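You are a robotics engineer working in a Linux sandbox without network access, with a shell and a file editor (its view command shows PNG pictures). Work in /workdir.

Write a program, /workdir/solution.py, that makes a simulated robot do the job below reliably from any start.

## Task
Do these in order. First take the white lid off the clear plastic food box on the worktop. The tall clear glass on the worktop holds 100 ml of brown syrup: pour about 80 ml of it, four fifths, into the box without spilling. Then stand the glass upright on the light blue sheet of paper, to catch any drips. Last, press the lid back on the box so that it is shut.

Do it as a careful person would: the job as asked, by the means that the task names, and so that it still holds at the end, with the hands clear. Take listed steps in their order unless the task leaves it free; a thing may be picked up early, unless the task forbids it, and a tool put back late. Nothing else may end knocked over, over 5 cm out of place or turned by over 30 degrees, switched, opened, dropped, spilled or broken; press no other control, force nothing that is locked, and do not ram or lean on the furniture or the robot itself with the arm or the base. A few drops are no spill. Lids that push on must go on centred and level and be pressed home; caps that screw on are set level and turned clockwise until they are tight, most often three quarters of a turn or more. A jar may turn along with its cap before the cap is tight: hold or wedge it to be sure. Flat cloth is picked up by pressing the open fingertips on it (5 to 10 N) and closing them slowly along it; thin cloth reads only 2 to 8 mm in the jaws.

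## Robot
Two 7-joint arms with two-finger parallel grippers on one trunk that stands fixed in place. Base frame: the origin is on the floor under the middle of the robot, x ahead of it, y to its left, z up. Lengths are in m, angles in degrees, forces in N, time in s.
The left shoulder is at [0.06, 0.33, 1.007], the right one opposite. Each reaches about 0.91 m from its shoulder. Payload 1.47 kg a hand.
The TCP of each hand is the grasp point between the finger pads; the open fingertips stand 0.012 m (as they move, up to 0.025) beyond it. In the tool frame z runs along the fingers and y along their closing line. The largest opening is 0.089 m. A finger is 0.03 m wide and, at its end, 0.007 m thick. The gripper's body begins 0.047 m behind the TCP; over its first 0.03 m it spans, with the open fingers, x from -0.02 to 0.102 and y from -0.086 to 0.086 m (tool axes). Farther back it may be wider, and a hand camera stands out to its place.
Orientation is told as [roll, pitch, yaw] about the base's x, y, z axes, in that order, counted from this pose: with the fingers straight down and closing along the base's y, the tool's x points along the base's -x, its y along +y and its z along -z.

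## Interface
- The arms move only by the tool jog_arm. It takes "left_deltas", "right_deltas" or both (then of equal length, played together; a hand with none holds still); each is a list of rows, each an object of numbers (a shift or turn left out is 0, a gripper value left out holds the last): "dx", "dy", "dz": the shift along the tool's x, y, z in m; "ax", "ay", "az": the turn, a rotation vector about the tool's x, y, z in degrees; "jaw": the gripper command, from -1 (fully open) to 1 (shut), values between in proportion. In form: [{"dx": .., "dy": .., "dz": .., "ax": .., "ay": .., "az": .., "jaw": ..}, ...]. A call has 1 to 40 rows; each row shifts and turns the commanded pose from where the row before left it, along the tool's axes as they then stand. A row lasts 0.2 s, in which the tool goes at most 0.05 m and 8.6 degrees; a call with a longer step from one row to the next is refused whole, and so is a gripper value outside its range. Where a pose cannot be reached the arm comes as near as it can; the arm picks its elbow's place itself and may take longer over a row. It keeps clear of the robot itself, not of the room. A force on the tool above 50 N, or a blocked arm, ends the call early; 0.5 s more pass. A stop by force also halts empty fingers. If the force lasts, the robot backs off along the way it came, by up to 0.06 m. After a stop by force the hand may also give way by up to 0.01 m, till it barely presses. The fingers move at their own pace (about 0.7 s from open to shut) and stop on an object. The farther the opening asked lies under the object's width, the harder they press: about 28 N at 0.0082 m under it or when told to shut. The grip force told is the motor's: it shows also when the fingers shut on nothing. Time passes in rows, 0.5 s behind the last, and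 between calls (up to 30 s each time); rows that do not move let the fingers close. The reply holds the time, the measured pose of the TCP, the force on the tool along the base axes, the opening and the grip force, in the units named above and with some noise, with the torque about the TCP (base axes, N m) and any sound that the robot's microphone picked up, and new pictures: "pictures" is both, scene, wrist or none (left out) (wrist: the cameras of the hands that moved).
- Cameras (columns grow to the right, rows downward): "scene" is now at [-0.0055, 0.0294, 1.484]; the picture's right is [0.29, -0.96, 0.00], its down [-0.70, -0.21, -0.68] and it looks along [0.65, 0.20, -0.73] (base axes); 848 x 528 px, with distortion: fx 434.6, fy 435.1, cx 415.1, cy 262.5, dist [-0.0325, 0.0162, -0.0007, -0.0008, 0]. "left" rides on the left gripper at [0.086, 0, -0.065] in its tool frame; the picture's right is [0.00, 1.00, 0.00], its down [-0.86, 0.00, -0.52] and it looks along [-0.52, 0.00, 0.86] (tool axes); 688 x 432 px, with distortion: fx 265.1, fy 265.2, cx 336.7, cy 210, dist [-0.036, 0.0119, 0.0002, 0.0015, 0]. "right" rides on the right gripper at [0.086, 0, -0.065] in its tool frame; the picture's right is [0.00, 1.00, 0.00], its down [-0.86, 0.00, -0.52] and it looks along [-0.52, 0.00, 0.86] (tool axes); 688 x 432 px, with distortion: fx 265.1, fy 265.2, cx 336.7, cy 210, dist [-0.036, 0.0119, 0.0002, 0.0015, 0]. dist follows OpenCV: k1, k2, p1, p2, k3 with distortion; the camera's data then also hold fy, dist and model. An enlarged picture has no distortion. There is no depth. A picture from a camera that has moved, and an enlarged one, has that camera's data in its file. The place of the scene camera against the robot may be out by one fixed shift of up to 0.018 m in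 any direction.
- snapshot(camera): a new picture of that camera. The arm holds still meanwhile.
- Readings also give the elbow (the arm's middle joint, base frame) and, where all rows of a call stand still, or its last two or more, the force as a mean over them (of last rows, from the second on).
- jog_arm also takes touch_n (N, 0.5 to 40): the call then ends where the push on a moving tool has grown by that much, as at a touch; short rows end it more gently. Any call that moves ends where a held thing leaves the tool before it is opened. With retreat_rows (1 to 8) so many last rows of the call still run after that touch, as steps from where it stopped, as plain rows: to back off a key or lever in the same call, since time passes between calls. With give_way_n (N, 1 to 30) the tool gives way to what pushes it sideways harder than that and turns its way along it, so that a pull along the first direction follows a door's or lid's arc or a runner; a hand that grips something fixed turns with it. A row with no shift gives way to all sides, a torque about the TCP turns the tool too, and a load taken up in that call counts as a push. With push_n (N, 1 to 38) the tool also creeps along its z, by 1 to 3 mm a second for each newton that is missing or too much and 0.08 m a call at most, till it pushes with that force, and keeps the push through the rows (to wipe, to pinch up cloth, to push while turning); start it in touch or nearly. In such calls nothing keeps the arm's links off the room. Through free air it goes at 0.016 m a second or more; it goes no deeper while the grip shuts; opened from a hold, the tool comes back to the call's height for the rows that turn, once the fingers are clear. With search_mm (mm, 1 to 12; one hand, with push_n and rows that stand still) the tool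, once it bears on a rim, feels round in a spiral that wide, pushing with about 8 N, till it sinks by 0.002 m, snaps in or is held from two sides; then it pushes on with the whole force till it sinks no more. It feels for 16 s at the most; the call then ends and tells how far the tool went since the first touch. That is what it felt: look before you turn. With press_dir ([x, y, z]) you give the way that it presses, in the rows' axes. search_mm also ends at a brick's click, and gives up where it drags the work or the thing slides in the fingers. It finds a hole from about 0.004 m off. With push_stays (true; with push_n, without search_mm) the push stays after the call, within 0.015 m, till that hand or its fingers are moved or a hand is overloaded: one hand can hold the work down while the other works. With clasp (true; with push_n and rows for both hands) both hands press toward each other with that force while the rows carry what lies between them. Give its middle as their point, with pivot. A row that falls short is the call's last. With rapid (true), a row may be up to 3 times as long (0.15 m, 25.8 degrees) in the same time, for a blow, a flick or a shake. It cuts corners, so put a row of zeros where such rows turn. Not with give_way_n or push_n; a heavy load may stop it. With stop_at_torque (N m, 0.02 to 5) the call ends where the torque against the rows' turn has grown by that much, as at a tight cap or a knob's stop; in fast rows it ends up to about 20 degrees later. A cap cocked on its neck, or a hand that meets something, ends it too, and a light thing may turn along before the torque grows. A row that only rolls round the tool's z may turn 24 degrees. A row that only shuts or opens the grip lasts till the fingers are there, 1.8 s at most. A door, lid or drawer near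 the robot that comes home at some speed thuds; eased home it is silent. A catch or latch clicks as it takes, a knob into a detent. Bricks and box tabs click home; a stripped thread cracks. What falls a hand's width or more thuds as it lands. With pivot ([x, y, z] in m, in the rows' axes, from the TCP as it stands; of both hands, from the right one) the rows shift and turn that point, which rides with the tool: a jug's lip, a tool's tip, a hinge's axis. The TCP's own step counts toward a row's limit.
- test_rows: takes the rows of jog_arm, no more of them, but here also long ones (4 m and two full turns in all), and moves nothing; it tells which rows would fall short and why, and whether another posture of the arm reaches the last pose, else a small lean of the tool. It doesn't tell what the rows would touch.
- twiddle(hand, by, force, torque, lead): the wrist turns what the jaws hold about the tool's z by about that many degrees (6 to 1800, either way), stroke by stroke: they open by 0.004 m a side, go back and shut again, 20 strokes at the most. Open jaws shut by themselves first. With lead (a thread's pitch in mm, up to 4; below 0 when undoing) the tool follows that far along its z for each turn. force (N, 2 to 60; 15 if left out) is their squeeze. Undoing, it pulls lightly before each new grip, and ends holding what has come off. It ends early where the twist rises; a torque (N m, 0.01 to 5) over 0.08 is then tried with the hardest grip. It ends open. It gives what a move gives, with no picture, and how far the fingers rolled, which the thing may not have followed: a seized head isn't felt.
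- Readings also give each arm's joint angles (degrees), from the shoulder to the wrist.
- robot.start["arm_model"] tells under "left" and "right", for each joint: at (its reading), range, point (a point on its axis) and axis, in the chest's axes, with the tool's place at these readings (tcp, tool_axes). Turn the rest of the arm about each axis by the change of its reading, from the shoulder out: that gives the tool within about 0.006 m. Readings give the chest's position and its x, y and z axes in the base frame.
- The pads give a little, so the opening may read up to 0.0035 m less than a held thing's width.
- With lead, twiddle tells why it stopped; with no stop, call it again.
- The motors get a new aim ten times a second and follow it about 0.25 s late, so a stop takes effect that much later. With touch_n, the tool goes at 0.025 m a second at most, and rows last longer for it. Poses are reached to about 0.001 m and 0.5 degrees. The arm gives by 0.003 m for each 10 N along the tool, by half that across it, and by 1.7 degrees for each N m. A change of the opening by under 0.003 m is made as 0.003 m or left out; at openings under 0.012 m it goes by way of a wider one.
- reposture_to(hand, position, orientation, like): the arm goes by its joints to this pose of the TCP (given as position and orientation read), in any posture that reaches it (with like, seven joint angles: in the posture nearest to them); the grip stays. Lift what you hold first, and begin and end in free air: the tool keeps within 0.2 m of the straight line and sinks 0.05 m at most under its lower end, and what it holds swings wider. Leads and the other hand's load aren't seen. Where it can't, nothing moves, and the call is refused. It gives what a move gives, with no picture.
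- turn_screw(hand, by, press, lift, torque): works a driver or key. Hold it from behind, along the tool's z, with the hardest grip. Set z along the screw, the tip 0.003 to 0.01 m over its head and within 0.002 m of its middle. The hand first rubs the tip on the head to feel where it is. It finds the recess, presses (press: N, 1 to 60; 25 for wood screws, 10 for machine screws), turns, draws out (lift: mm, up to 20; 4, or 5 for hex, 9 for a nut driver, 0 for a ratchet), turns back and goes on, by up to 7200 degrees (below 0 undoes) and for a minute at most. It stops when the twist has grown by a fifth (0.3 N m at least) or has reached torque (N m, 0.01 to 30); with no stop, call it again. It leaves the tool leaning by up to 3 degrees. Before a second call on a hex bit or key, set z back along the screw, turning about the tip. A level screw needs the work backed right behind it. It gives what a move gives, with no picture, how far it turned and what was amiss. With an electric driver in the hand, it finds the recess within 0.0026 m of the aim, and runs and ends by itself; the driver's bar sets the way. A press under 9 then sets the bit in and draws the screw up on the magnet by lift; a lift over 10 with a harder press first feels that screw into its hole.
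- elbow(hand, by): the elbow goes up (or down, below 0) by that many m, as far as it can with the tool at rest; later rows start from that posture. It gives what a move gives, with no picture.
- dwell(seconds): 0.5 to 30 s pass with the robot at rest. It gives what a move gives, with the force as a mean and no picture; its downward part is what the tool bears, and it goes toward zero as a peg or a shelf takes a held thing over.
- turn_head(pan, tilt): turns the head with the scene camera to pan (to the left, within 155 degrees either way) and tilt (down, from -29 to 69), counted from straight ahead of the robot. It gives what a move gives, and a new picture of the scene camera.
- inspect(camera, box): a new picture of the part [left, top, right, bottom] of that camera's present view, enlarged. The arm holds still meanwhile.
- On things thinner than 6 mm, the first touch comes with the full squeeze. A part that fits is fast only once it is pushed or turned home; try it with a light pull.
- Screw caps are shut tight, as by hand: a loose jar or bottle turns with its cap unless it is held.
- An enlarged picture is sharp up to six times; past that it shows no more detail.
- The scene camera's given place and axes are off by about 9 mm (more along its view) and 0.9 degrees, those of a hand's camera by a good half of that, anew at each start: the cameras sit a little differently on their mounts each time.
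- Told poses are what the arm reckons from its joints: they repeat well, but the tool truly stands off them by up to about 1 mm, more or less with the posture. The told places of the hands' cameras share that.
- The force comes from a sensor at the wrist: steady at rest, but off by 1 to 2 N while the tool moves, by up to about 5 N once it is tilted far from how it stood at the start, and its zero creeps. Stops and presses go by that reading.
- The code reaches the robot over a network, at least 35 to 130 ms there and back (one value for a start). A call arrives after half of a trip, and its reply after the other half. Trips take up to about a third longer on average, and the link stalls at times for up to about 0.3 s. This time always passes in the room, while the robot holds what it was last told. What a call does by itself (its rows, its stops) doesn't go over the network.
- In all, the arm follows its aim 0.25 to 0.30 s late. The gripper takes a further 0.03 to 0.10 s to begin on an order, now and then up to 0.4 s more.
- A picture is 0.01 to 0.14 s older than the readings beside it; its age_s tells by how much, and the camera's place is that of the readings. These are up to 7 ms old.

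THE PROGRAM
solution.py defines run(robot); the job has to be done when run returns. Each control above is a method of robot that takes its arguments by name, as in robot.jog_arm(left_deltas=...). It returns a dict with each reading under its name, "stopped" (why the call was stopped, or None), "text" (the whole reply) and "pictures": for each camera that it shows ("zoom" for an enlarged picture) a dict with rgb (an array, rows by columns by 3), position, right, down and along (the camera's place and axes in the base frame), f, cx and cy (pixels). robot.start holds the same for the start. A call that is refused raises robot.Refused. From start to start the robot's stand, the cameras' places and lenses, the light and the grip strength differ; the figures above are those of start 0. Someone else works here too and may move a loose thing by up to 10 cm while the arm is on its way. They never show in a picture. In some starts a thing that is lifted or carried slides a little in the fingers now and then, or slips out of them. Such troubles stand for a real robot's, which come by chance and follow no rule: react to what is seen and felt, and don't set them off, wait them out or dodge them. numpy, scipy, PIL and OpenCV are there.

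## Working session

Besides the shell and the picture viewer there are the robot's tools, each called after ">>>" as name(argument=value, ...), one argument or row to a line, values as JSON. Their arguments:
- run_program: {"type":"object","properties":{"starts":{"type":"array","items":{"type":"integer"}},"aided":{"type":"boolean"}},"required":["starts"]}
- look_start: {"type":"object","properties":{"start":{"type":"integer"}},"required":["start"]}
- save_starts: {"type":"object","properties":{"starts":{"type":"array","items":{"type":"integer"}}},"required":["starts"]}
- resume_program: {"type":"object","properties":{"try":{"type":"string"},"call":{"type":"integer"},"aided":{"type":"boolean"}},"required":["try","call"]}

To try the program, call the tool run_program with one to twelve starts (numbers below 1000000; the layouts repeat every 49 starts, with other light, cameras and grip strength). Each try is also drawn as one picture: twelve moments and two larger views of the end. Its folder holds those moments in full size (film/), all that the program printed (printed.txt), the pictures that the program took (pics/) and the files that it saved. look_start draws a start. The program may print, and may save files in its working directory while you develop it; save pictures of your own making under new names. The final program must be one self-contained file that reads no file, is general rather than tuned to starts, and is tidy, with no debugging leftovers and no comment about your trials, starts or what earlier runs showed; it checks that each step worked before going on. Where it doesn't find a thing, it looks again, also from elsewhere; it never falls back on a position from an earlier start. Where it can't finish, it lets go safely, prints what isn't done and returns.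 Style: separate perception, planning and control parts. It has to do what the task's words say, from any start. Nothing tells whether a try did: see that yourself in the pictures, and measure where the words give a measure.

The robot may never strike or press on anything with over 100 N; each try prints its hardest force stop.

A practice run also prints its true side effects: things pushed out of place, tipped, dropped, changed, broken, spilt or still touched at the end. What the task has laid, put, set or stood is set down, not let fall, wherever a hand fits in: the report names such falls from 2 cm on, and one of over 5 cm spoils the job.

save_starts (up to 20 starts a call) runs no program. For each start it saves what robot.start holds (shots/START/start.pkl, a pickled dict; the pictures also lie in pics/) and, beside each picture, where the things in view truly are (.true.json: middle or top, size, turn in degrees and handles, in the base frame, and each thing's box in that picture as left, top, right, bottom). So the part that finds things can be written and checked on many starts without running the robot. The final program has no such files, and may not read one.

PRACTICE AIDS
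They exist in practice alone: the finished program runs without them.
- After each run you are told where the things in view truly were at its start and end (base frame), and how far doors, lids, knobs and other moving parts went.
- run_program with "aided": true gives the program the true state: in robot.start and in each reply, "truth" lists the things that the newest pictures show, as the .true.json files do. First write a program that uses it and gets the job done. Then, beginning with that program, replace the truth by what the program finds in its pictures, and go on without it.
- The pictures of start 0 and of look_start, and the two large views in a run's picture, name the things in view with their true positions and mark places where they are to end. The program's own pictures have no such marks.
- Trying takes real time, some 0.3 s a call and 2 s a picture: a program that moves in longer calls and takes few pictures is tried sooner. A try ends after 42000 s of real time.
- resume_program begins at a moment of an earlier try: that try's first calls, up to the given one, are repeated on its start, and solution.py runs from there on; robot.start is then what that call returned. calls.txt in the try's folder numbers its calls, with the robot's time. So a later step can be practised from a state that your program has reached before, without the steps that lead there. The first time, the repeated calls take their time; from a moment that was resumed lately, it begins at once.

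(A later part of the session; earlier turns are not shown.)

>>> run_program(
  starts=[5510,4409,13217],
)

```text
start 5510: the program ran to its end; ended at 147 s after 124 calls; force stops 0; side effects: none; picture: runs/037_start5510/film.png
truly, at the start (base frame, m): food box middle [0.465, 0.15, 0.944], turned -90.0 degrees; tall glass middle [0.62, -0.07, 0.989], turned -90.0 degrees; craft paper middle [0.785, -0.07, 0.914], its own corners [[0.713, -0.008, 0.914], [0.705, -0.122, 0.916], [0.857, -0.132, 0.914], [0.864, -0.018, 0.914]], 100% lying open; lid middle [0.465, 0.15, 0.973], turned -90.0 degrees
truly, at the end (base frame, m): food box middle [0.472, 0.144, 0.944], turned -90.0 degrees; tall glass middle [0.783, -0.07, 0.989], turned -100.0 degrees; craft paper middle [0.785, -0.07, 0.914], its own corners [[0.713, -0.008, 0.914], [0.705, -0.122, 0.916], [0.857, -0.132, 0.914], [0.864, -0.018, 0.914]], 100% lying open; lid middle [0.472, 0.144, 0.973], turned -90.0 degrees; crayon middle [0.692, -0.21, 0.918], turned -78.0 degrees; crayon middle [0.75, -0.205, 0.918], turned -69.0 degrees; crayon middle [0.718, -0.295, 0.918], turned -106.0 degrees; middle cupboard drawer middle [0.693, 0.05, 0.79], slid to 0.0 (shut 0.0, open 0.575); note paper middle [0.785, 0.1, 0.914], its own corners [[0.711, 0.144, 0.914], [0.72, 0.044, 0.916], [0.859, 0.056, 0.914], [0.85, 0.156, 0.914]], 100% lying open; top left drawer unit drawer middle [0.693, 0.55, 0.789], slid to 0.0 (shut 0.0, open 0.575); glue stick middle [0.855, 0.397, 0.957], turned -142.0 degrees; crayon middle [0.808, -0.2, 0.918], turned -104.0 degrees; crayon middle [0.788, -0.31, 0.918], turned -96.0 degrees; folded rocket slip middle [0.864, 0.543, 0.923], its own corners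 [[0.802, 0.542, 0.95], [0.799, 0.524, 0.916], [0.92, 0.507, 0.916], [0.923, 0.525, 0.95]], 58% lying open
truly, parts that move: glue slides from 0 (shut) to 20 (open) mm: 8 at the start, 8 to 8 on the way, 8 at the end; middle cupboard drawer slides from 0 (shut) to 575 (open) mm: 0 at the start, 0 to 0 on the way, 0 at the end; top left drawer unit drawer slides from 0 (shut) to 575 (open) mm: 0 at the start, 0 to 0 on the way, 0 at the end; glue stick knob turns from 0 (shut) to 1800 (open) degrees: 720 at the start, -0 to 720 on the way, 720 at the end; second left drawer unit drawer slides from 0 (shut) to 575 (open) mm: 0 at the start, 0 to 0 on the way, 0 at the end
79% of the syrup is poured.
All steps are done.

start 4409: the program ran to its end; ended at 138 s after 123 calls; force stops 0; side effects: none; picture: runs/037_start4409/film.png
truly, at the start (base frame, m): food box middle [0.465, 0.1, 0.944], turned -90.0 degrees; tall glass middle [0.62, -0.12, 0.989], turned -90.0 degrees; craft paper middle [0.785, -0.12, 0.914], its own corners [[0.713, -0.058, 0.914], [0.705, -0.172, 0.916], [0.857, -0.182, 0.914], [0.864, -0.069, 0.914]], 100% lying open; lid middle [0.465, 0.1, 0.973], turned -90.0 degrees
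truly, at the end (base frame, m): food box middle [0.472, 0.095, 0.944], turned -91.0 degrees; tall glass middle [0.785, -0.12, 0.989], turned -100.0 degrees; craft paper middle [0.785, -0.12, 0.914], its own corners [[0.713, -0.058, 0.914], [0.705, -0.172, 0.916], [0.857, -0.182, 0.914], [0.864, -0.069, 0.914]], 100% lying open; lid middle [0.472, 0.095, 0.973], turned -91.0 degrees; crayon middle [0.692, -0.26, 0.918], turned -78.0 degrees; crayon middle [0.75, -0.255, 0.918], turned -69.0 degrees; crayon middle [0.718, -0.345, 0.918], turned -106.0 degrees; glue middle [0.855, 0.347, 0.984], slid to 0.008 (shut 0.0, open 0.02); middle cupboard drawer middle [0.693, 0.0, 0.79], slid to 0.0 (shut 0.0, open 0.575); note paper middle [0.785, 0.05, 0.914], its own corners [[0.711, 0.094, 0.914], [0.72, -0.006, 0.916], [0.859, 0.006, 0.914], [0.85, 0.106, 0.914]], 100% lying open; top left drawer unit drawer middle [0.693, 0.5, 0.789], slid to 0.0 (shut 0.0, open 0.575); glue stick middle [0.855, 0.347, 0.957], turned -142.0 degrees; crayon middle [0.808, -0.25, 0.918], turned -104.0 degrees; glue stick knob middle [0.854, 0.347, 0.92], turned to 720.0 degrees (shut 0.0, open 1800.0); crayon middle [0.788, -0.36, 0.918], turned -96.0 degrees; folded rocket slip middle [0.864, 0.493, 0.923], its own corners [[0.803, 0.492, 0.95], [0.799, 0.474, 0.916], [0.92, 0.457, 0.916], [0.923, 0.475, 0.95]], 58% lying open
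truly, parts that move: glue slides from 0 (shut) to 20 (open) mm: 8 at the start, 8 to 8 on the way, 8 at the end; middle cupboard drawer slides from 0 (shut) to 575 (open) mm: 0 at the start, 0 to 0 on the way, 0 at the end; top left drawer unit drawer slides from 0 (shut) to 575 (open) mm: 0 at the start, 0 to 0 on the way, 0 at the end; glue stick knob turns from 0 (shut) to 1800 (open) degrees: 720 at the start, -0 to 720 on the way, 720 at the end; second left drawer unit drawer slides from 0 (shut) to 575 (open) mm: 0 at the start, 0 to 0 on the way, 0 at the end
79% of the syrup is poured.
All steps are done.

start 13217: the program ran to its end; ended at 139 s after 123 calls; force stops 0; side effects: none; picture: runs/037_start13217/film.png
truly, at the start (base frame, m): food box middle [0.415, 0.1, 0.944], turned -90.0 degrees; tall glass middle [0.57, -0.12, 0.989], turned -90.0 degrees; craft paper middle [0.735, -0.12, 0.914], its own corners [[0.663, -0.058, 0.914], [0.655, -0.172, 0.916], [0.807, -0.182, 0.914], [0.814, -0.069, 0.914]], 100% lying open; lid middle [0.415, 0.1, 0.973], turned -90.0 degrees; crayon middle [0.642, -0.26, 0.918], turned -78.0 degrees; crayon middle [0.7, -0.255, 0.918], turned -69.0 degrees
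truly, at the end (base frame, m): food box middle [0.422, 0.094, 0.944], turned -90.0 degrees; tall glass middle [0.734, -0.121, 0.989], turned -100.0 degrees; craft paper middle [0.735, -0.12, 0.914], its own corners [[0.662, -0.058, 0.914], [0.655, -0.172, 0.916], [0.807, -0.182, 0.914], [0.814, -0.068, 0.914]], 100% lying open; lid middle [0.422, 0.094, 0.973], turned -90.0 degrees; crayon middle [0.642, -0.26, 0.918], turned -78.0 degrees; crayon middle [0.7, -0.255, 0.918], turned -69.0 degrees; crayon middle [0.668, -0.345, 0.918], turned -106.0 degrees; glue middle [0.805, 0.347, 0.984], slid to 0.008 (shut 0.0, open 0.02); top left drawer unit drawer middle [0.643, 0.5, 0.789], slid to 0.0 (shut 0.0, open 0.575); note paper middle [0.735, 0.05, 0.914], its own corners [[0.661, 0.094, 0.914], [0.67, -0.006, 0.916], [0.809, 0.006, 0.914], [0.8, 0.106, 0.914]], 100% lying open; middle cupboard drawer middle [0.643, 0.0, 0.79], slid to 0.0 (shut 0.0, open 0.575); glue stick middle [0.805, 0.347, 0.957], turned -142.0 degrees; crayon middle [0.758, -0.25, 0.918], turned -104.0 degrees; crayon middle [0.738, -0.36, 0.918], turned -96.0 degrees; folded rocket slip middle [0.814, 0.493, 0.923], its own corners [[0.753, 0.492, 0.95], [0.749, 0.474, 0.916], [0.87, 0.457, 0.916], [0.873, 0.475, 0.95]], 58% lying open
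truly, parts that move: middle cupboard drawer slides from 0 (shut) to 575 (open) mm: 0 at the start, 0 to 0 on the way, 0 at the end; glue slides from 0 (shut) to 20 (open) mm: 8 at the start, 8 to 8 on the way, 8 at the end; top left drawer unit drawer slides from 0 (shut) to 575 (open) mm: 0 at the start, 0 to 0 on the way, 0 at the end; glue stick knob turns from 0 (shut) to 1800 (open) degrees: 720 at the start, -0 to 720 on the way, 720 at the end; second left drawer unit drawer slides from 0 (shut) to 575 (open) mm: 0 at the start, 0 to 0 on the way, 0 at the end
81% of the syrup is poured.
All steps are done.
```

>>> run_program(
  starts=[20311,31422,42533,53644,64755,75866,86977,97088,108199,219300,320411,431522],
)

```text
start 20311: the program ran to its end; ended at 140 s after 123 calls; force stops 0; side effects: none; picture: runs/038_start20311/film.png
truly, at the start (base frame, m): food box middle [0.465, 0.05, 0.944], turned -90.0 degrees; tall glass middle [0.62, -0.17, 0.989], turned -90.0 degrees; craft paper middle [0.785, -0.17, 0.914], its own corners [[0.713, -0.108, 0.914], [0.705, -0.222, 0.916], [0.857, -0.232, 0.914], [0.864, -0.118, 0.914]], 100% lying open; lid middle [0.465, 0.05, 0.973], turned -90.0 degrees
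truly, at the end (base frame, m): food box middle [0.472, 0.045, 0.944], turned -90.0 degrees; tall glass middle [0.783, -0.171, 0.989], turned -104.0 degrees; craft paper middle [0.785, -0.17, 0.914], its own corners [[0.713, -0.108, 0.914], [0.705, -0.222, 0.916], [0.857, -0.232, 0.914], [0.864, -0.118, 0.914]], 100% lying open; lid middle [0.472, 0.045, 0.973], turned -90.0 degrees; crayon middle [0.692, -0.31, 0.918], turned -78.0 degrees; crayon middle [0.75, -0.305, 0.918], turned -69.0 degrees; crayon middle [0.718, -0.395, 0.918], turned -106.0 degrees; middle cupboard drawer middle [0.693, -0.05, 0.79], slid to 0.0 (shut 0.0, open 0.575); glue middle [0.855, 0.297, 0.984], slid to 0.008 (shut 0.0, open 0.02); note paper middle [0.785, 0.0, 0.914], its own corners [[0.711, 0.044, 0.914], [0.72, -0.056, 0.916], [0.859, -0.044, 0.914], [0.85, 0.056, 0.914]], 100% lying open; top left drawer unit drawer middle [0.693, 0.45, 0.789], slid to 0.0 (shut 0.0, open 0.575); glue stick middle [0.855, 0.297, 0.957], turned -142.0 degrees; crayon middle [0.808, -0.3, 0.918], turned -104.0 degrees; crayon middle [0.788, -0.41, 0.918], turned -96.0 degrees; folded rocket slip middle [0.864, 0.443, 0.923], its own corners [[0.802, 0.442, 0.95], [0.799, 0.424, 0.916], [0.92, 0.407, 0.916], [0.923, 0.425, 0.95]], 58% lying open
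truly, parts that move: middle cupboard drawer slides from 0 (shut) to 575 (open) mm: 0 at the start, 0 to 0 on the way, 0 at the end; glue slides from 0 (shut) to 20 (open) mm: 8 at the start, 8 to 8 on the way, 8 at the end; top left drawer unit drawer slides from 0 (shut) to 575 (open) mm: 0 at the start, 0 to 0 on the way, 0 at the end; glue stick knob turns from 0 (shut) to 1800 (open) degrees: 720 at the start, -0 to 720 on the way, 720 at the end; second left drawer unit drawer slides from 0 (shut) to 575 (open) mm: 0 at the start, 0 to 0 on the way, 0 at the end
80% of the syrup is poured.
All steps are done.

start 31422: the program ran to its end; ended at 135 s after 122 calls; force stops 0; side effects: none; picture: runs/038_start31422/film.png
truly, at the start (base frame, m): food box middle [0.415, 0.1, 0.944], turned -90.0 degrees; tall glass middle [0.57, -0.12, 0.989], turned -90.0 degrees; craft paper middle [0.735, -0.12, 0.914], its own corners [[0.663, -0.058, 0.914], [0.655, -0.172, 0.916], [0.807, -0.182, 0.914], [0.814, -0.069, 0.914]], 100% lying open; lid middle [0.415, 0.1, 0.973], turned -90.0 degrees
truly, at the end (base frame, m): food box middle [0.421, 0.096, 0.944], turned -90.0 degrees; tall glass middle [0.735, -0.12, 0.989], turned -100.0 degrees; craft paper middle [0.735, -0.12, 0.914], its own corners [[0.663, -0.057, 0.914], [0.655, -0.171, 0.916], [0.807, -0.182, 0.914], [0.814, -0.068, 0.914]], 100% lying open; lid middle [0.421, 0.096, 0.973], turned -90.0 degrees; crayon middle [0.642, -0.26, 0.918], turned -78.0 degrees; crayon middle [0.7, -0.255, 0.918], turned -69.0 degrees; crayon middle [0.668, -0.345, 0.918], turned -106.0 degrees; glue middle [0.805, 0.347, 0.984], slid to 0.008 (shut 0.0, open 0.02); top left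 drawer unit drawer middle [0.643, 0.5, 0.789], slid to 0.0 (shut 0.0, open 0.575); note paper middle [0.735, 0.05, 0.914], its own corners [[0.661, 0.094, 0.914], [0.67, -0.006, 0.916], [0.809, 0.006, 0.914], [0.8, 0.106, 0.914]], 100% lying open; middle cupboard drawer middle [0.643, 0.0, 0.79], slid to 0.0 (shut 0.0, open 0.575); glue stick middle [0.805, 0.347, 0.957], turned -142.0 degrees; crayon middle [0.758, -0.25, 0.918], turned -104.0 degrees; crayon middle [0.738, -0.36, 0.918], turned -96.0 degrees; folded rocket slip middle [0.814, 0.493, 0.923], its own corners [[0.753, 0.492, 0.95], [0.749, 0.474, 0.916], [0.87, 0.457, 0.916], [0.873, 0.475, 0.95]], 58% lying open
truly, parts that move: middle cupboard drawer slides from 0 (shut) to 575 (open) mm: 0 at the start, 0 to 0 on the way, 0 at the end; glue slides from 0 (shut) to 20 (open) mm: 8 at the start, 8 to 8 on the way, 8 at the end; top left drawer unit drawer slides from 0 (shut) to 575 (open) mm: 0 at the start, 0 to 0 on the way, 0 at the end; glue stick knob turns from 0 (shut) to 1800 (open) degrees: 720 at the start, -0 to 720 on the way, 720 at the end; second left drawer unit drawer slides from 0 (shut) to 575 (open) mm: 0 at the start, 0 to 0 on the way, 0 at the end
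79% of the syrup is poured.
All steps are done.

start 42533: the program ran to its end; ended at 143 s after 123 calls; force stops 0; side effects: none; picture: runs/038_start42533/film.png
truly, at the start (base frame, m): food box middle [0.465, 0.05, 0.944], turned -90.0 degrees; tall glass middle [0.62, -0.17, 0.989], turned -90.0 degrees; craft paper middle [0.785, -0.17, 0.914], its own corners [[0.713, -0.108, 0.914], [0.705, -0.222, 0.916], [0.857, -0.232, 0.914], [0.864, -0.118, 0.914]], 100% lying open; lid middle [0.465, 0.05, 0.973], turned -90.0 degrees
truly, at the end (base frame, m): food box middle [0.473, 0.045, 0.944], turned -90.0 degrees; tall glass middle [0.785, -0.17, 0.989], turned -100.0 degrees; craft paper middle [0.785, -0.17, 0.914], its own corners [[0.713, -0.108, 0.914], [0.705, -0.222, 0.916], [0.857, -0.232, 0.914], [0.864, -0.118, 0.914]], 100% lying open; lid middle [0.473, 0.045, 0.973], turned -90.0 degrees; crayon middle [0.692, -0.31, 0.918], turned -78.0 degrees; crayon middle [0.75, -0.305, 0.918], turned -69.0 degrees; crayon middle [0.718, -0.395, 0.918], turned -106.0 degrees; middle cupboard drawer middle [0.693, -0.05, 0.79], slid to 0.0 (shut 0.0, open 0.575); note paper middle [0.785, 0.0, 0.914], its own corners [[0.711, 0.044, 0.914], [0.72, -0.056, 0.916], [0.859, -0.044, 0.914], [0.85, 0.056, 0.914]], 100% lying open; glue middle [0.855, 0.297, 0.984], slid to 0.008 (shut 0.0, open 0.02); top left drawer unit drawer middle [0.693, 0.45, 0.789], slid to 0.0 (shut 0.0, open 0.575); glue stick middle [0.855, 0.297, 0.957], turned -142.0 degrees; crayon middle [0.808, -0.3, 0.918], turned -104.0 degrees; glue stick knob middle [0.854, 0.297, 0.92], turned to 720.0 degrees (shut 0.0, open 1800.0); crayon middle [0.788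, -0.41, 0.918], turned -96.0 degrees; folded rocket slip middle [0.864, 0.443, 0.923], its own corners [[0.802, 0.442, 0.95], [0.799, 0.424, 0.916], [0.92, 0.407, 0.916], [0.923, 0.425, 0.95]], 58% lying open
truly, parts that move: middle cupboard drawer slides from 0 (shut) to 575 (open) mm: 0 at the start, 0 to 0 on the way, 0 at the end; glue slides from 0 (shut) to 20 (open) mm: 8 at the start, 8 to 8 on the way, 8 at the end; top left drawer unit drawer slides from 0 (shut) to 575 (open) mm: 0 at the start, 0 to 0 on the way, 0 at the end; glue stick knob turns from 0 (shut) to 1800 (open) degrees: 720 at the start, -0 to 720 on the way, 720 at the end; second left drawer unit drawer slides from 0 (shut) to 575 (open) mm: 0 at the start, 0 to 0 on the way, 0 at the end
79% of the syrup is poured.
All steps are done.

start 53644: the program ran to its end; ended at 151 s after 138 calls; force stops 0; side effects: none; picture: runs/038_start53644/film.png
truly, at the start (base frame, m): food box middle [0.415, 0.1, 0.944], turned -90.0 degrees; tall glass middle [0.57, -0.12, 0.989], turned -90.0 degrees; craft paper middle [0.735, -0.12, 0.914], its own corners [[0.663, -0.058, 0.914], [0.655, -0.172, 0.916], [0.807, -0.182, 0.914], [0.814, -0.069, 0.914]], 100% lying open; lid middle [0.415, 0.1, 0.973], turned -90.0 degrees; crayon middle [0.642, -0.26, 0.918], turned -78.0 degrees
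truly, at the end (base frame, m): food box middle [0.422, 0.095, 0.944], turned -90.0 degrees; tall glass middle [0.733, -0.122, 0.989], turned -101.0 degrees; craft paper middle [0.735, -0.12, 0.914], its own corners [[0.663, -0.058, 0.914], [0.655, -0.172, 0.916], [0.807, -0.182, 0.914], [0.815, -0.069, 0.914]], 100% lying open; lid middle [0.422, 0.095, 0.973], turned -90.0 degrees; crayon middle [0.642, -0.26, 0.918], turned -78.0 degrees; crayon middle [0.7, -0.255, 0.918], turned -69.0 degrees; crayon middle [0.668, -0.345, 0.918], turned -106.0 degrees; glue middle [0.805, 0.347, 0.984], slid to 0.008 (shut 0.0, open 0.02); middle cupboard drawer middle [0.643, 0.0, 0.79], slid to 0.0 (shut 0.0, open 0.575); note paper middle [0.735, 0.05, 0.914], its own corners [[0.661, 0.094, 0.914], [0.67, -0.006, 0.916], [0.809, 0.006, 0.914], [0.8, 0.106, 0.914]], 100% lying open; top left drawer unit drawer middle [0.643, 0.5, 0.789], slid to 0.0 (shut 0.0, open 0.575); glue stick middle [0.805, 0.347, 0.957], turned -142.0 degrees; crayon middle [0.758, -0.25, 0.918], turned -104.0 degrees; crayon middle [0.738, -0.36, 0.918], turned -96.0 degrees; folded rocket slip middle [0.814, 0.493, 0.923], its own corners [[0.753, 0.492, 0.95], [0.749, 0.474, 0.916], [0.87, 0.457, 0.916], [0.873, 0.475, 0.95]], 58% lying open
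truly, parts that move: glue slides from 0 (shut) to 20 (open) mm: 8 at the start, 8 to 8 on the way, 8 at the end; middle cupboard drawer slides from 0 (shut) to 575 (open) mm: 0 at the start, 0 to 0 on the way, 0 at the end; top left drawer unit drawer slides from 0 (shut) to 575 (open) mm: 0 at the start, 0 to 0 on the way, 0 at the end; glue stick knob turns from 0 (shut) to 1800 (open) degrees: 720 at the start, -0 to 720 on the way, 720 at the end; second left drawer unit drawer slides from 0 (shut) to 575 (open) mm: 0 at the start, 0 to 0 on the way, 0 at the end
79% of the syrup is poured.
All steps are done.

start 64755: the program ran to its end; ended at 139 s after 122 calls; force stops 0; side effects: none; picture: runs/038_start64755/film.png
truly, at the start (base frame, m): food box middle [0.465, 0.15, 0.944], turned -90.0 degrees; tall glass middle [0.62, -0.07, 0.989], turned -90.0 degrees; craft paper middle [0.785, -0.07, 0.914], its own corners [[0.713, -0.008, 0.914], [0.705, -0.122, 0.916], [0.857, -0.132, 0.914], [0.864, -0.019, 0.914]], 100% lying open; lid middle [0.465, 0.15, 0.973], turned -90.0 degrees
truly, at the end (base frame, m): food box middle [0.471, 0.145, 0.944], turned -91.0 degrees; tall glass middle [0.785, -0.071, 0.989], turned -100.0 degrees; craft paper middle [0.785, -0.07, 0.914], its own corners [[0.713, -0.008, 0.914], [0.705, -0.122, 0.916], [0.857, -0.132, 0.914], [0.864, -0.018, 0.914]], 100% lying open; lid middle [0.471, 0.145, 0.973], turned -91.0 degrees; crayon middle [0.692, -0.21, 0.918], turned -78.0 degrees; crayon middle [0.75, -0.205, 0.918], turned -69.0 degrees; crayon middle [0.718, -0.295, 0.918], turned -106.0 degrees; glue middle [0.855, 0.397, 0.984], slid to 0.008 (shut 0.0, open 0.02); top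 left drawer unit drawer middle [0.693, 0.55, 0.789], slid to 0.0 (shut 0.0, open 0.575); note paper middle [0.785, 0.1, 0.914], its own corners [[0.711, 0.144, 0.914], [0.72, 0.044, 0.916], [0.859, 0.056, 0.914], [0.85, 0.156, 0.914]], 100% lying open; middle cupboard drawer middle [0.693, 0.05, 0.79], slid to 0.0 (shut 0.0, open 0.575); glue stick middle [0.855, 0.397, 0.957], turned -142.0 degrees; crayon middle [0.808, -0.2, 0.918], turned -104.0 degrees; glue stick knob middle [0.854, 0.397, 0.92], turned to 720.0 degrees (shut 0.0, open 1800.0); crayon middle [0.788, -0.31, 0.918], turned -96.0 degrees; folded rocket slip middle [0.864, 0.543, 0.923], its own corners [[0.803, 0.542, 0.95], [0.799, 0.524, 0.916], [0.92, 0.507, 0.916], [0.923, 0.525, 0.95]], 58% lying open
truly, parts that move: middle cupboard drawer slides from 0 (shut) to 575 (open) mm: 0 at the start, 0 to 0 on the way, 0 at the end; glue slides from 0 (shut) to 20 (open) mm: 8 at the start, 8 to 8 on the way, 8 at the end; top left drawer unit drawer slides from 0 (shut) to 575 (open) mm: 0 at the start, 0 to 0 on the way, 0 at the end; glue stick knob turns from 0 (shut) to 1800 (open) degrees: 720 at the start, -0 to 720 on the way, 720 at the end; second left drawer unit drawer slides from 0 (shut) to 575 (open) mm: 0 at the start, 0 to 0 on the way, 0 at the end
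78% of the syrup is poured.
All steps are done.

start 75866: the program ran to its end; ended at 146 s after 123 calls; force stops 0; side effects: none; picture: runs/038_start75866/film.png
truly, at the start (base frame, m): food box middle [0.465, 0.1, 0.944], turned -90.0 degrees; tall glass middle [0.62, -0.12, 0.989], turned -90.0 degrees; craft paper middle [0.785, -0.12, 0.914], its own corners [[0.713, -0.058, 0.914], [0.705, -0.172, 0.916], [0.857, -0.182, 0.914], [0.864, -0.068, 0.914]], 100% lying open; lid middle [0.465, 0.1, 0.973], turned -90.0 degrees
truly, at the end (base frame, m): food box middle [0.472, 0.095, 0.944], turned -90.0 degrees; tall glass middle [0.785, -0.121, 0.989], turned -99.0 degrees; craft paper middle [0.785, -0.12, 0.914], its own corners [[0.713, -0.058, 0.914], [0.705, -0.172, 0.916], [0.857, -0.182, 0.914], [0.864, -0.069, 0.914]], 100% lying open; lid middle [0.472, 0.095, 0.973], turned -90.0 degrees; crayon middle [0.692, -0.26, 0.918], turned -78.0 degrees; crayon middle [0.75, -0.255, 0.918], turned -69.0 degrees; crayon middle [0.718, -0.345, 0.918], turned -106.0 degrees; glue middle [0.855, 0.347, 0.984], slid to 0.008 (shut 0.0, open 0.02); note paper middle [0.785, 0.05, 0.914], its own corners [[0.711, 0.094, 0.914], [0.72, -0.006, 0.916], [0.859, 0.006, 0.914], [0.85, 0.106, 0.914]], 100% lying open; middle cupboard drawer middle [0.693, 0.0, 0.79], slid to 0.0 (shut 0.0, open 0.575); top left drawer unit drawer middle [0.693, 0.5, 0.789], slid to 0.0 (shut 0.0, open 0.575); glue stick middle [0.855, 0.347, 0.957], turned -142.0 degrees; crayon middle [0.808, -0.25, 0.918], turned -104.0 degrees; glue stick knob middle [0.854, 0.347, 0.92], turned to 720.0 degrees (shut 0.0, open 1800.0); crayon middle [0.788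, -0.36, 0.918], turned -96.0 degrees; folded rocket slip middle [0.864, 0.493, 0.923], its own corners [[0.802, 0.492, 0.95], [0.799, 0.474, 0.916], [0.92, 0.457, 0.916], [0.923, 0.475, 0.95]], 58% lying open
truly, parts that move: middle cupboard drawer slides from 0 (shut) to 575 (open) mm: 0 at the start, 0 to 0 on the way, 0 at the end; glue slides from 0 (shut) to 20 (open) mm: 8 at the start, 8 to 8 on the way, 8 at the end; top left drawer unit drawer slides from 0 (shut) to 575 (open) mm: 0 at the start, 0 to 0 on the way, 0 at the end; glue stick knob turns from 0 (shut) to 1800 (open) degrees: 720 at the start, -0 to 720 on the way, 720 at the end; second left drawer unit drawer slides from 0 (shut) to 575 (open) mm: 0 at the start, 0 to 0 on the way, 0 at the end
78% of the syrup is poured.
All steps are done.

start 86977: the program ran to its end; ended at 138 s after 122 calls; force stops 0; side effects: none; picture: runs/038_start86977/film.png
truly, at the start (base frame, m): food box middle [0.465, 0.15, 0.944], turned -90.0 degrees; tall glass middle [0.62, -0.07, 0.989], turned -90.0 degrees; craft paper middle [0.785, -0.07, 0.914], its own corners [[0.713, -0.008, 0.914], [0.705, -0.122, 0.916], [0.857, -0.132, 0.914], [0.864, -0.019, 0.914]], 100% lying open; lid middle [0.465, 0.15, 0.973], turned -90.0 degrees
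truly, at the end (base frame, m): food box middle [0.473, 0.145, 0.944], turned -90.0 degrees; tall glass middle [0.783, -0.072, 0.989], turned -103.0 degrees; craft paper middle [0.785, -0.07, 0.914], its own corners [[0.713, -0.008, 0.914], [0.705, -0.122, 0.916], [0.857, -0.132, 0.914], [0.864, -0.019, 0.914]], 100% lying open; lid middle [0.473, 0.145, 0.973], turned -90.0 degrees; crayon middle [0.692, -0.21, 0.918], turned -78.0 degrees; crayon middle [0.75, -0.205, 0.918], turned -69.0 degrees; crayon middle [0.718, -0.295, 0.918], turned -106.0 degrees; glue middle [0.855, 0.397, 0.984], slid to 0.008 (shut 0.0, open 0.02); note paper middle [0.785, 0.1, 0.914], its own corners [[0.711, 0.144, 0.914], [0.72, 0.044, 0.916], [0.859, 0.056, 0.914], [0.85, 0.156, 0.914]], 100% lying open; middle cupboard drawer middle [0.693, 0.05, 0.79], slid to 0.0 (shut 0.0, open 0.575); top left drawer unit drawer middle [0.693, 0.55, 0.789], slid to 0.0 (shut 0.0, open 0.575); glue stick middle [0.855, 0.397, 0.957], turned -142.0 degrees; crayon middle [0.808, -0.2, 0.918], turned -104.0 degrees; glue stick knob middle [0.854, 0.397, 0.92], turned to 720.0 degrees (shut 0.0, open 1800.0); crayon middle [0.788, -0.31, 0.918], turned -96.0 degrees; folded rocket slip middle [0.864, 0.543, 0.923], its own corners [[0.803, 0.542, 0.95], [0.799, 0.524, 0.916], [0.92, 0.507, 0.916], [0.923, 0.525, 0.95]], 58% lying open
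truly, parts that move: middle cupboard drawer slides from 0 (shut) to 575 (open) mm: 0 at the start, 0 to 0 on the way, 0 at the end; glue slides from 0 (shut) to 20 (open) mm: 8 at the start, 8 to 8 on the way, 8 at the end; top left drawer unit drawer slides from 0 (shut) to 575 (open) mm: 0 at the start, 0 to 0 on the way, 0 at the end; glue stick knob turns from 0 (shut) to 1800 (open) degrees: 720 at the start, -0 to 720 on the way, 720 at the end; second left drawer unit drawer slides from 0 (shut) to 575 (open) mm: 0 at the start, 0 to 0 on the way, 0 at the end
80% of the syrup is poured.
All steps are done.

start 97088: the program ran to its end; ended at 152 s after 123 calls; force stops 0; side effects: none; picture: runs/038_start97088/film.png
truly, at the start (base frame, m): food box middle [0.465, 0.1, 0.944], turned -90.0 degrees; tall glass middle [0.62, -0.12, 0.989], turned -90.0 degrees; craft paper middle [0.785, -0.12, 0.914], its own corners [[0.713, -0.058, 0.914], [0.705, -0.172, 0.916], [0.857, -0.182, 0.914], [0.864, -0.069, 0.914]], 100% lying open; lid middle [0.465, 0.1, 0.973], turned -90.0 degrees
truly, at the end (base frame, m): food box middle [0.473, 0.095, 0.944], turned -90.0 degrees; tall glass middle [0.785, -0.121, 0.989], turned -103.0 degrees; craft paper middle [0.785, -0.12, 0.914], its own corners [[0.713, -0.058, 0.914], [0.705, -0.172, 0.916], [0.857, -0.182, 0.914], [0.864, -0.069, 0.914]], 100% lying open; lid middle [0.473, 0.095, 0.973], turned -90.0 degrees; crayon middle [0.692, -0.26, 0.918], turned -78.0 degrees; crayon middle [0.75, -0.255, 0.918], turned -69.0 degrees; crayon middle [0.718, -0.345, 0.918], turned -106.0 degrees; glue middle [0.855, 0.347, 0.984], slid to 0.008 (shut 0.0, open 0.02); top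 left drawer unit drawer middle [0.693, 0.5, 0.789], slid to 0.0 (shut 0.0, open 0.575); note paper middle [0.785, 0.05, 0.914], its own corners [[0.711, 0.094, 0.914], [0.72, -0.006, 0.916], [0.859, 0.006, 0.914], [0.85, 0.106, 0.914]], 100% lying open; middle cupboard drawer middle [0.693, 0.0, 0.79], slid to 0.0 (shut 0.0, open 0.575); glue stick middle [0.855, 0.347, 0.957], turned -142.0 degrees; crayon middle [0.808, -0.25, 0.918], turned -104.0 degrees; glue stick knob middle [0.854, 0.347, 0.92], turned to 720.0 degrees (shut 0.0, open 1800.0); crayon middle [0.788, -0.36, 0.918], turned -96.0 degrees; folded rocket slip middle [0.864, 0.493, 0.923], its own corners [[0.803, 0.492, 0.95], [0.799, 0.474, 0.916], [0.92, 0.457, 0.916], [0.923, 0.475, 0.95]], 58% lying open
truly, parts that move: middle cupboard drawer slides from 0 (shut) to 575 (open) mm: 0 at the start, 0 to 0 on the way, 0 at the end; glue slides from 0 (shut) to 20 (open) mm: 8 at the start, 8 to 8 on the way, 8 at the end; top left drawer unit drawer slides from 0 (shut) to 575 (open) mm: 0 at the start, 0 to 0 on the way, 0 at the end; glue stick knob turns from 0 (shut) to 1800 (open) degrees: 720 at the start, -0 to 720 on the way, 720 at the end; second left drawer unit drawer slides from 0 (shut) to 575 (open) mm: 0 at the start, 0 to 0 on the way, 0 at the end
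79% of the syrup is poured.
All steps are done.

start 108199: the program ran to its end; ended at 158 s after 138 calls; force stops 0; side effects: none; picture: runs/038_start108199/film.png
truly, at the start (base frame, m): food box middle [0.465, 0.15, 0.944], turned -90.0 degrees; tall glass middle [0.62, -0.07, 0.989], turned -90.0 degrees; craft paper middle [0.785, -0.07, 0.914], its own corners [[0.713, -0.008, 0.914], [0.705, -0.122, 0.916], [0.857, -0.132, 0.914], [0.864, -0.019, 0.914]], 100% lying open; lid middle [0.465, 0.15, 0.973], turned -90.0 degrees; crayon middle [0.692, -0.21, 0.918], turned -78.0 degrees
truly, at the end (base frame, m): food box middle [0.47, 0.145, 0.944], turned -90.0 degrees; tall glass middle [0.785, -0.068, 0.989], turned -105.0 degrees; craft paper middle [0.785, -0.07, 0.914], its own corners [[0.713, -0.008, 0.914], [0.705, -0.122, 0.916], [0.857, -0.132, 0.914], [0.864, -0.019, 0.914]], 100% lying open; lid middle [0.47, 0.145, 0.973], turned -90.0 degrees; crayon middle [0.692, -0.21, 0.918], turned -78.0 degrees; crayon middle [0.75, -0.205, 0.918], turned -69.0 degrees; crayon middle [0.718, -0.295, 0.918], turned -106.0 degrees; middle cupboard drawer middle [0.693, 0.05, 0.79], slid to 0.0 (shut 0.0, open 0.575); note paper middle [0.785, 0.1, 0.914], its own corners [[0.711, 0.144, 0.914], [0.72, 0.044, 0.916], [0.859, 0.056, 0.914], [0.85, 0.156, 0.914]], 100% lying open; glue middle [0.855, 0.397, 0.984], slid to 0.008 (shut 0.0, open 0.02); top left drawer unit drawer middle [0.693, 0.55, 0.789], slid to 0.0 (shut 0.0, open 0.575); glue stick middle [0.855, 0.397, 0.957], turned -142.0 degrees; crayon middle [0.808, -0.2, 0.918], turned -104.0 degrees; glue stick knob middle [0.854, 0.397, 0.92], turned to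 720.0 degrees (shut 0.0, open 1800.0); crayon middle [0.788, -0.31, 0.918], turned -96.0 degrees
truly, parts that move: middle cupboard drawer slides from 0 (shut) to 575 (open) mm: 0 at the start, 0 to 0 on the way, 0 at the end; glue slides from 0 (shut) to 20 (open) mm: 8 at the start, 8 to 8 on the way, 8 at the end; top left drawer unit drawer slides from 0 (shut) to 575 (open) mm: 0 at the start, 0 to 0 on the way, 0 at the end; glue stick knob turns from 0 (shut) to 1800 (open) degrees: 720 at the start, -0 to 720 on the way, 720 at the end; second left drawer unit drawer slides from 0 (shut) to 575 (open) mm: 0 at the start, 0 to 0 on the way, 0 at the end
76% of the syrup is poured.
All steps are done.

start 219300: the program ran to its end; ended at 140 s after 124 calls; force stops 0; side effects: none; picture: runs/038_start219300/film.png
truly, at the start (base frame, m): food box middle [0.465, 0.05, 0.944], turned -90.0 degrees; tall glass middle [0.62, -0.17, 0.989], turned -90.0 degrees; craft paper middle [0.785, -0.17, 0.914], its own corners [[0.713, -0.108, 0.914], [0.705, -0.222, 0.916], [0.857, -0.232, 0.914], [0.864, -0.119, 0.914]], 100% lying open; lid middle [0.465, 0.05, 0.973], turned -90.0 degrees
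truly, at the end (base frame, m): food box middle [0.471, 0.045, 0.944], turned -90.0 degrees; tall glass middle [0.785, -0.171, 0.989], turned -105.0 degrees; craft paper middle [0.785, -0.17, 0.914], its own corners [[0.713, -0.108, 0.914], [0.705, -0.222, 0.916], [0.857, -0.232, 0.914], [0.864, -0.119, 0.914]], 100% lying open; lid middle [0.471, 0.045, 0.973], turned -90.0 degrees; crayon middle [0.692, -0.31, 0.918], turned -78.0 degrees; crayon middle [0.75, -0.305, 0.918], turned -69.0 degrees; crayon middle [0.718, -0.395, 0.918], turned -106.0 degrees; middle cupboard drawer middle [0.693, -0.05, 0.79], slid to 0.0 (shut 0.0, open 0.575); glue middle [0.855, 0.297, 0.984], slid to 0.008 (shut 0.0, open 0.02); note paper middle [0.785, 0.0, 0.914], its own corners [[0.711, 0.044, 0.914], [0.72, -0.056, 0.916], [0.859, -0.044, 0.914], [0.85, 0.056, 0.914]], 100% lying open; top left drawer unit drawer middle [0.693, 0.45, 0.789], slid to 0.0 (shut 0.0, open 0.575); glue stick middle [0.855, 0.297, 0.957], turned -142.0 degrees; crayon middle [0.808, -0.3, 0.918], turned -104.0 degrees; glue stick knob middle [0.854, 0.297, 0.92], turned to 720.0 degrees (shut 0.0, open 1800.0); crayon middle [0.788, -0.41, 0.918], turned -96.0 degrees; folded rocket slip middle [0.864, 0.443, 0.923], its own corners [[0.803, 0.442, 0.95], [0.799, 0.424, 0.916], [0.92, 0.407, 0.916], [0.923, 0.425, 0.95]], 58% lying open
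truly, parts that move: middle cupboard drawer slides from 0 (shut) to 575 (open) mm: 0 at the start, 0 to 0 on the way, 0 at the end; glue slides from 0 (shut) to 20 (open) mm: 8 at the start, 8 to 8 on the way, 8 at the end; top left drawer unit drawer slides from 0 (shut) to 575 (open) mm: 0 at the start, 0 to 0 on the way, 0 at the end; glue stick knob turns from 0 (shut) to 1800 (open) degrees: 720 at the start, -0 to 720 on the way, 720 at the end; second left drawer unit drawer slides from 0 (shut) to 575 (open) mm: 0 at the start, 0 to 0 on the way, 0 at the end
78% of the syrup is poured.
All steps are done.

start 320411: the program ran to its end; ended at 139 s after 122 calls; force stops 0; side effects: none; picture: runs/038_start320411/film.png
truly, at the start (base frame, m): food box middle [0.515, 0.1, 0.944], turned -90.0 degrees; tall glass middle [0.67, -0.12, 0.989], turned -90.0 degrees; craft paper middle [0.835, -0.12, 0.914], its own corners [[0.763, -0.058, 0.914], [0.755, -0.172, 0.916], [0.907, -0.182, 0.914], [0.914, -0.068, 0.914]], 100% lying open; lid middle [0.515, 0.1, 0.973], turned -90.0 degrees
truly, at the end (base frame, m): food box middle [0.522, 0.093, 0.944], turned -89.0 degrees; tall glass middle [0.834, -0.12, 0.989], turned -100.0 degrees; craft paper middle [0.835, -0.12, 0.914], its own corners [[0.763, -0.058, 0.914], [0.755, -0.172, 0.916], [0.907, -0.182, 0.914], [0.914, -0.068, 0.914]], 100% lying open; lid middle [0.522, 0.093, 0.973], turned -90.0 degrees; crayon middle [0.742, -0.26, 0.918], turned -78.0 degrees; crayon middle [0.8, -0.255, 0.918], turned -69.0 degrees; crayon middle [0.768, -0.345, 0.918], turned -106.0 degrees; note paper middle [0.835, 0.05, 0.914], its own corners [[0.761, 0.094, 0.914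], [0.77, -0.006, 0.916], [0.909, 0.006, 0.914], [0.9, 0.106, 0.914]], 100% lying open; middle cupboard drawer middle [0.743, 0.0, 0.79], slid to 0.0 (shut 0.0, open 0.575); top left drawer unit drawer middle [0.743, 0.5, 0.789], slid to 0.0 (shut 0.0, open 0.575); glue stick middle [0.905, 0.347, 0.957], turned -142.0 degrees; crayon middle [0.858, -0.25, 0.918], turned -104.0 degrees; crayon middle [0.838, -0.36, 0.918], turned -96.0 degrees; folded rocket slip middle [0.914, 0.493, 0.923], its own corners [[0.852, 0.492, 0.95], [0.849, 0.474, 0.916], [0.97, 0.457, 0.916], [0.973, 0.475, 0.95]], 58% lying open
truly, parts that move: middle cupboard drawer slides from 0 (shut) to 575 (open) mm: 0 at the start, 0 to 0 on the way, 0 at the end; top left drawer unit drawer slides from 0 (shut) to 575 (open) mm: 0 at the start, 0 to 0 on the way, 0 at the end; glue stick knob turns from 0 (shut) to 1800 (open) degrees: 720 at the start, -0 to 720 on the way, 720 at the end; glue slides from 0 (shut) to 20 (open) mm: 8 at the start, 8 to 8 on the way, 8 at the end; second left drawer unit drawer slides from 0 (shut) to 575 (open) mm: 0 at the start, 0 to 0 on the way, 0 at the end
80% of the syrup is poured.
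All steps are done.

start 431522: the program ran to its end; ended at 140 s after 123 calls; force stops 0; side effects: none; picture: runs/038_start431522/film.png
truly, at the start (base frame, m): food box middle [0.465, 0.1, 0.944], turned -90.0 degrees; tall glass middle [0.62, -0.12, 0.989], turned -90.0 degrees; craft paper middle [0.785, -0.12, 0.914], its own corners [[0.713, -0.058, 0.914], [0.705, -0.172, 0.916], [0.857, -0.182, 0.914], [0.864, -0.068, 0.914]], 100% lying open; lid middle [0.465, 0.1, 0.973], turned -90.0 degrees
truly, at the end (base frame, m): food box middle [0.473, 0.095, 0.944], turned -90.0 degrees; tall glass middle [0.783, -0.12, 0.989], turned -100.0 degrees; craft paper middle [0.785, -0.12, 0.914], its own corners [[0.713, -0.058, 0.914], [0.705, -0.172, 0.916], [0.857, -0.182, 0.914], [0.865, -0.068, 0.914]], 100% lying open; lid middle [0.473, 0.095, 0.973], turned -90.0 degrees; crayon middle [0.692, -0.26, 0.918], turned -78.0 degrees; crayon middle [0.75, -0.255, 0.918], turned -69.0 degrees; crayon middle [0.718, -0.345, 0.918], turned -106.0 degrees; middle cupboard drawer middle [0.693, 0.0, 0.79], slid to 0.0 (shut 0.0, open 0.575); glue middle [0.855, 0.347, 0.984], slid to 0.008 (shut 0.0, open 0.02); note paper middle [0.785, 0.05, 0.914], its own corners [[0.711, 0.094, 0.914], [0.72, -0.006, 0.916], [0.859, 0.006, 0.914], [0.85, 0.106, 0.914]], 100% lying open; top left drawer unit drawer middle [0.693, 0.5, 0.789], slid to 0.0 (shut 0.0, open 0.575); glue stick middle [0.855, 0.347, 0.957], turned -142.0 degrees; crayon middle [0.808, -0.25, 0.918], turned -104.0 degrees; glue stick knob middle [0.854, 0.347, 0.92], turned to 720.0 degrees (shut 0.0, open 1800.0); crayon middle [0.788, -0.36, 0.918], turned -96.0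 degrees; folded rocket slip middle [0.864, 0.493, 0.923], its own corners [[0.802, 0.492, 0.95], [0.799, 0.474, 0.916], [0.92, 0.457, 0.916], [0.923, 0.475, 0.95]], 58% lying open
truly, parts that move: middle cupboard drawer slides from 0 (shut) to 575 (open) mm: 0 at the start, 0 to 0 on the way, 0 at the end; glue slides from 0 (shut) to 20 (open) mm: 8 at the start, 8 to 8 on the way, 8 at the end; top left drawer unit drawer slides from 0 (shut) to 575 (open) mm: 0 at the start, 0 to 0 on the way, 0 at the end; glue stick knob turns from 0 (shut) to 1800 (open) degrees: 720 at the start, -0 to 720 on the way, 720 at the end; second left drawer unit drawer slides from 0 (shut) to 575 (open) mm: 0 at the start, 0 to 0 on the way, 0 at the end
78% of the syrup is poured.
All steps are done.
```

```bash
cd /workdir && md5sum solution.py final.py && ls runs | tail -20 && cat check.py && cat mont.py
```

```text
4bcd3ab98a1e3b88c01ef2ffda20d3c8  solution.py
4bcd3ab98a1e3b88c01ef2ffda20d3c8  final.py
036_start5510
036_start6611
036_start7712
036_start8813
036_start9914
037_start13217
037_start4409
037_start5510
038_start108199
038_start20311
038_start219300
038_start31422
038_start320411
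038_start42533
038_start431522
038_start53644
038_start64755
038_start75866
038_start86977
038_start97088
import sys,glob,cv2,numpy as np,re
rows=[]
for d in sys.argv[1:]:
    pics=sorted(glob.glob(d+'/pics/*.png'))
    rights=[p for p in pics if p.endswith('right.png')]
    zooms=[p for p in pics if p.endswith('zoom.png')]
    num=lambda p:int(re.search(r'/(\d+)_\w+\.png',p).group(1))
    last_right=rights[-1]
    after=[z for z in zooms if num(z)>num(last_right)]
    sel=[rights[6],last_right,after[0],zooms[-1]]
    ims=[cv2.resize(cv2.imread(p),(400,250),interpolation=cv2.INTER_AREA) for p in sel]
    cv2.putText(ims[0],d.split('_')[-1],(5,20),0,.6,(0,255,255),2)
    rows.append(np.hstack(ims))
cv2.imwrite('/tmp/m.png',np.vstack(rows))
import sys,cv2,numpy as np,glob
cols,W,d=int(sys.argv[1]),int(sys.argv[2]),sys.argv[3]
ims=[]
for n in sys.argv[4:]:
    for p in sorted(glob.glob(f'{d}/pics/{int(n):03d}_*.png')):
        im=cv2.resize(cv2.imread(p),(W,W*5//8),interpolation=cv2.INTER_AREA); cv2.putText(im,p.split('/')[-1][:-4],(4,16),0,.5,(0,255,255),1); ims.append(im)
while len(ims)%cols: ims.append(ims[0]*0)
cv2.imwrite('/tmp/m.png',np.vstack([np.hstack(ims[i:i+cols]) for i in range(0,len(ims),cols)]))
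```

```bash
cd /workdir && for s in 53644 108199 20311; do echo == $s; cat runs/038_start$s/printed.txt; ls runs/038_start$s; done; diff <(cut -c1-70 runs/038_start53644/calls.txt | awk '{$1="";print}' | head -0) /dev/null; cat runs/038_start53644/calls.txt | cut -c1-160
```

```text
== 53644
79% of the syrup is poured.
All steps are done.
calls.txt
film
film.png
pics
printed.txt
solution.py
== 108199
76% of the syrup is poured.
All steps are done.
calls.txt
film
film.png
pics
printed.txt
solution.py
== 20311
80% of the syrup is poured.
All steps are done.
calls.txt
film
film.png
pics
printed.txt
solution.py
1 0.1 s snapshot
2 0.1 s snapshot
3 1.8 s turn_head
4 6.3 s reposture_to
5 9.3 s reposture_to
6 9.3 s snapshot
7 9.4 s snapshot
8 9.4 s snapshot
9 9.5 s inspect
10 12.0 s snapshot
11 14.4 s reposture_to
12 16.4 s reposture_to
13 16.4 s snapshot
14 16.5 s snapshot
15 16.6 s snapshot
16 16.6 s inspect
17 19.4 s jog_arm
18 20.4 s jog_arm
19 20.4 s inspect
20 22.2 s jog_arm
21 22.2 s inspect
22 28.6 s jog_arm
23 30.1 s jog_arm
24 30.2 s inspect
25 31.2 s jog_arm
26 32.6 s jog_arm
27 34.1 s jog_arm
28 37.2 s jog_arm
29 38.0 s jog_arm
30 40.4 s jog_arm
31 42.8 s jog_arm
32 42.8 s snapshot
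33 43.8 s jog_arm
34 45.2 s jog_arm
35 46.6 s jog_arm
36 48.8 s jog_arm
37 50.1 s jog_arm
38 50.2 s snapshot
39 51.6 s jog_arm
40 51.7 s snapshot
41 56.1 s reposture_to
42 57.8 s jog_arm
43 57.9 s snapshot
44 58.9 s jog_arm
45 58.9 s snapshot
46 59.9 s jog_arm
47 61.7 s jog_arm
48 62.9 s jog_arm
49 64.2 s jog_arm
50 64.3 s snapshot
51 65.9 s dwell
52 65.9 s snapshot
53 67.5 s dwell
54 69.4 s jog_arm
55 70.4 s jog_arm
56 72.0 s jog_arm
57 72.8 s jog_arm
58 72.8 s snapshot
59 73.8 s jog_arm
60 73.8 s snapshot
61 74.8 s jog_arm
62 76.4 s jog_arm
63 78.1 s jog_arm
64 79.5 s jog_arm
65 79.5 s snapshot
66 79.6 s inspect
67 80.8 s jog_arm
68 80.8 s snapshot
69 82.2 s jog_arm
70 82.3 s snapshot
71 83.7 s jog_arm
72 83.7 s snapshot
73 85.1 s jog_arm
74 85.2 s snapshot
75 85.2 s inspect
76 86.0 s jog_arm
77 88.2 s jog_arm
78 94.4 s jog_arm
79 96.9 s jog_arm
80 98.9 s dwell
81 98.9 s snapshot
82 99.0 s snapshot
83 100.4 s jog_arm
84 100.5 s snapshot
85 101.8 s jog_arm
86 101.9 s snapshot
87 103.3 s jog_arm
88 103.3 s snapshot
89 104.7 s jog_arm
90 104.7 s snapshot
91 104.8 s snapshot
92 104.9 s inspect
93 106.3 s jog_arm
94 106.3 s snapshot
95 107.7 s jog_arm
96 107.8 s snapshot
97 109.2 s jog_arm
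98 109.2 s snapshot
99 109.3 s snapshot
100 109.3 s inspect
101 110.3 s jog_arm
102 112.4 s jog_arm
103 113.4 s jog_arm
104 115.0 s jog_arm
105 115.0 s snapshot
106 115.1 s inspect
107 115.2 s snapshot
108 116.6 s jog_arm
109 116.6 s snapshot
110 118.1 s jog_arm
111 118.1 s snapshot
112 118.2 s inspect
113 120.3 s jog_arm
114 120.3 s snapshot
115 120.4 s inspect
116 121.2 s jog_arm
117 127.0 s jog_arm
118 127.1 s snapshot
119 127.3 s inspect
120 128.3 s jog_arm
121 129.7 s jog_arm
122 130.7 s jog_arm
123 130.7 s inspect
124 130.8 s snapshot
125 130.9 s inspect
126 132.2 s jog_arm
127 133.5 s jog_arm
128 136.7 s reposture_to
129 136.8 s inspect
130 138.0 s jog_arm
131 138.0 s inspect
132 139.1 s jog_arm
133 140.7 s jog_arm
134 142.9 s jog_arm
135 145.1 s jog_arm
136 147.3 s jog_arm
137 148.8 s jog_arm
138 150.8 s jog_arm
```

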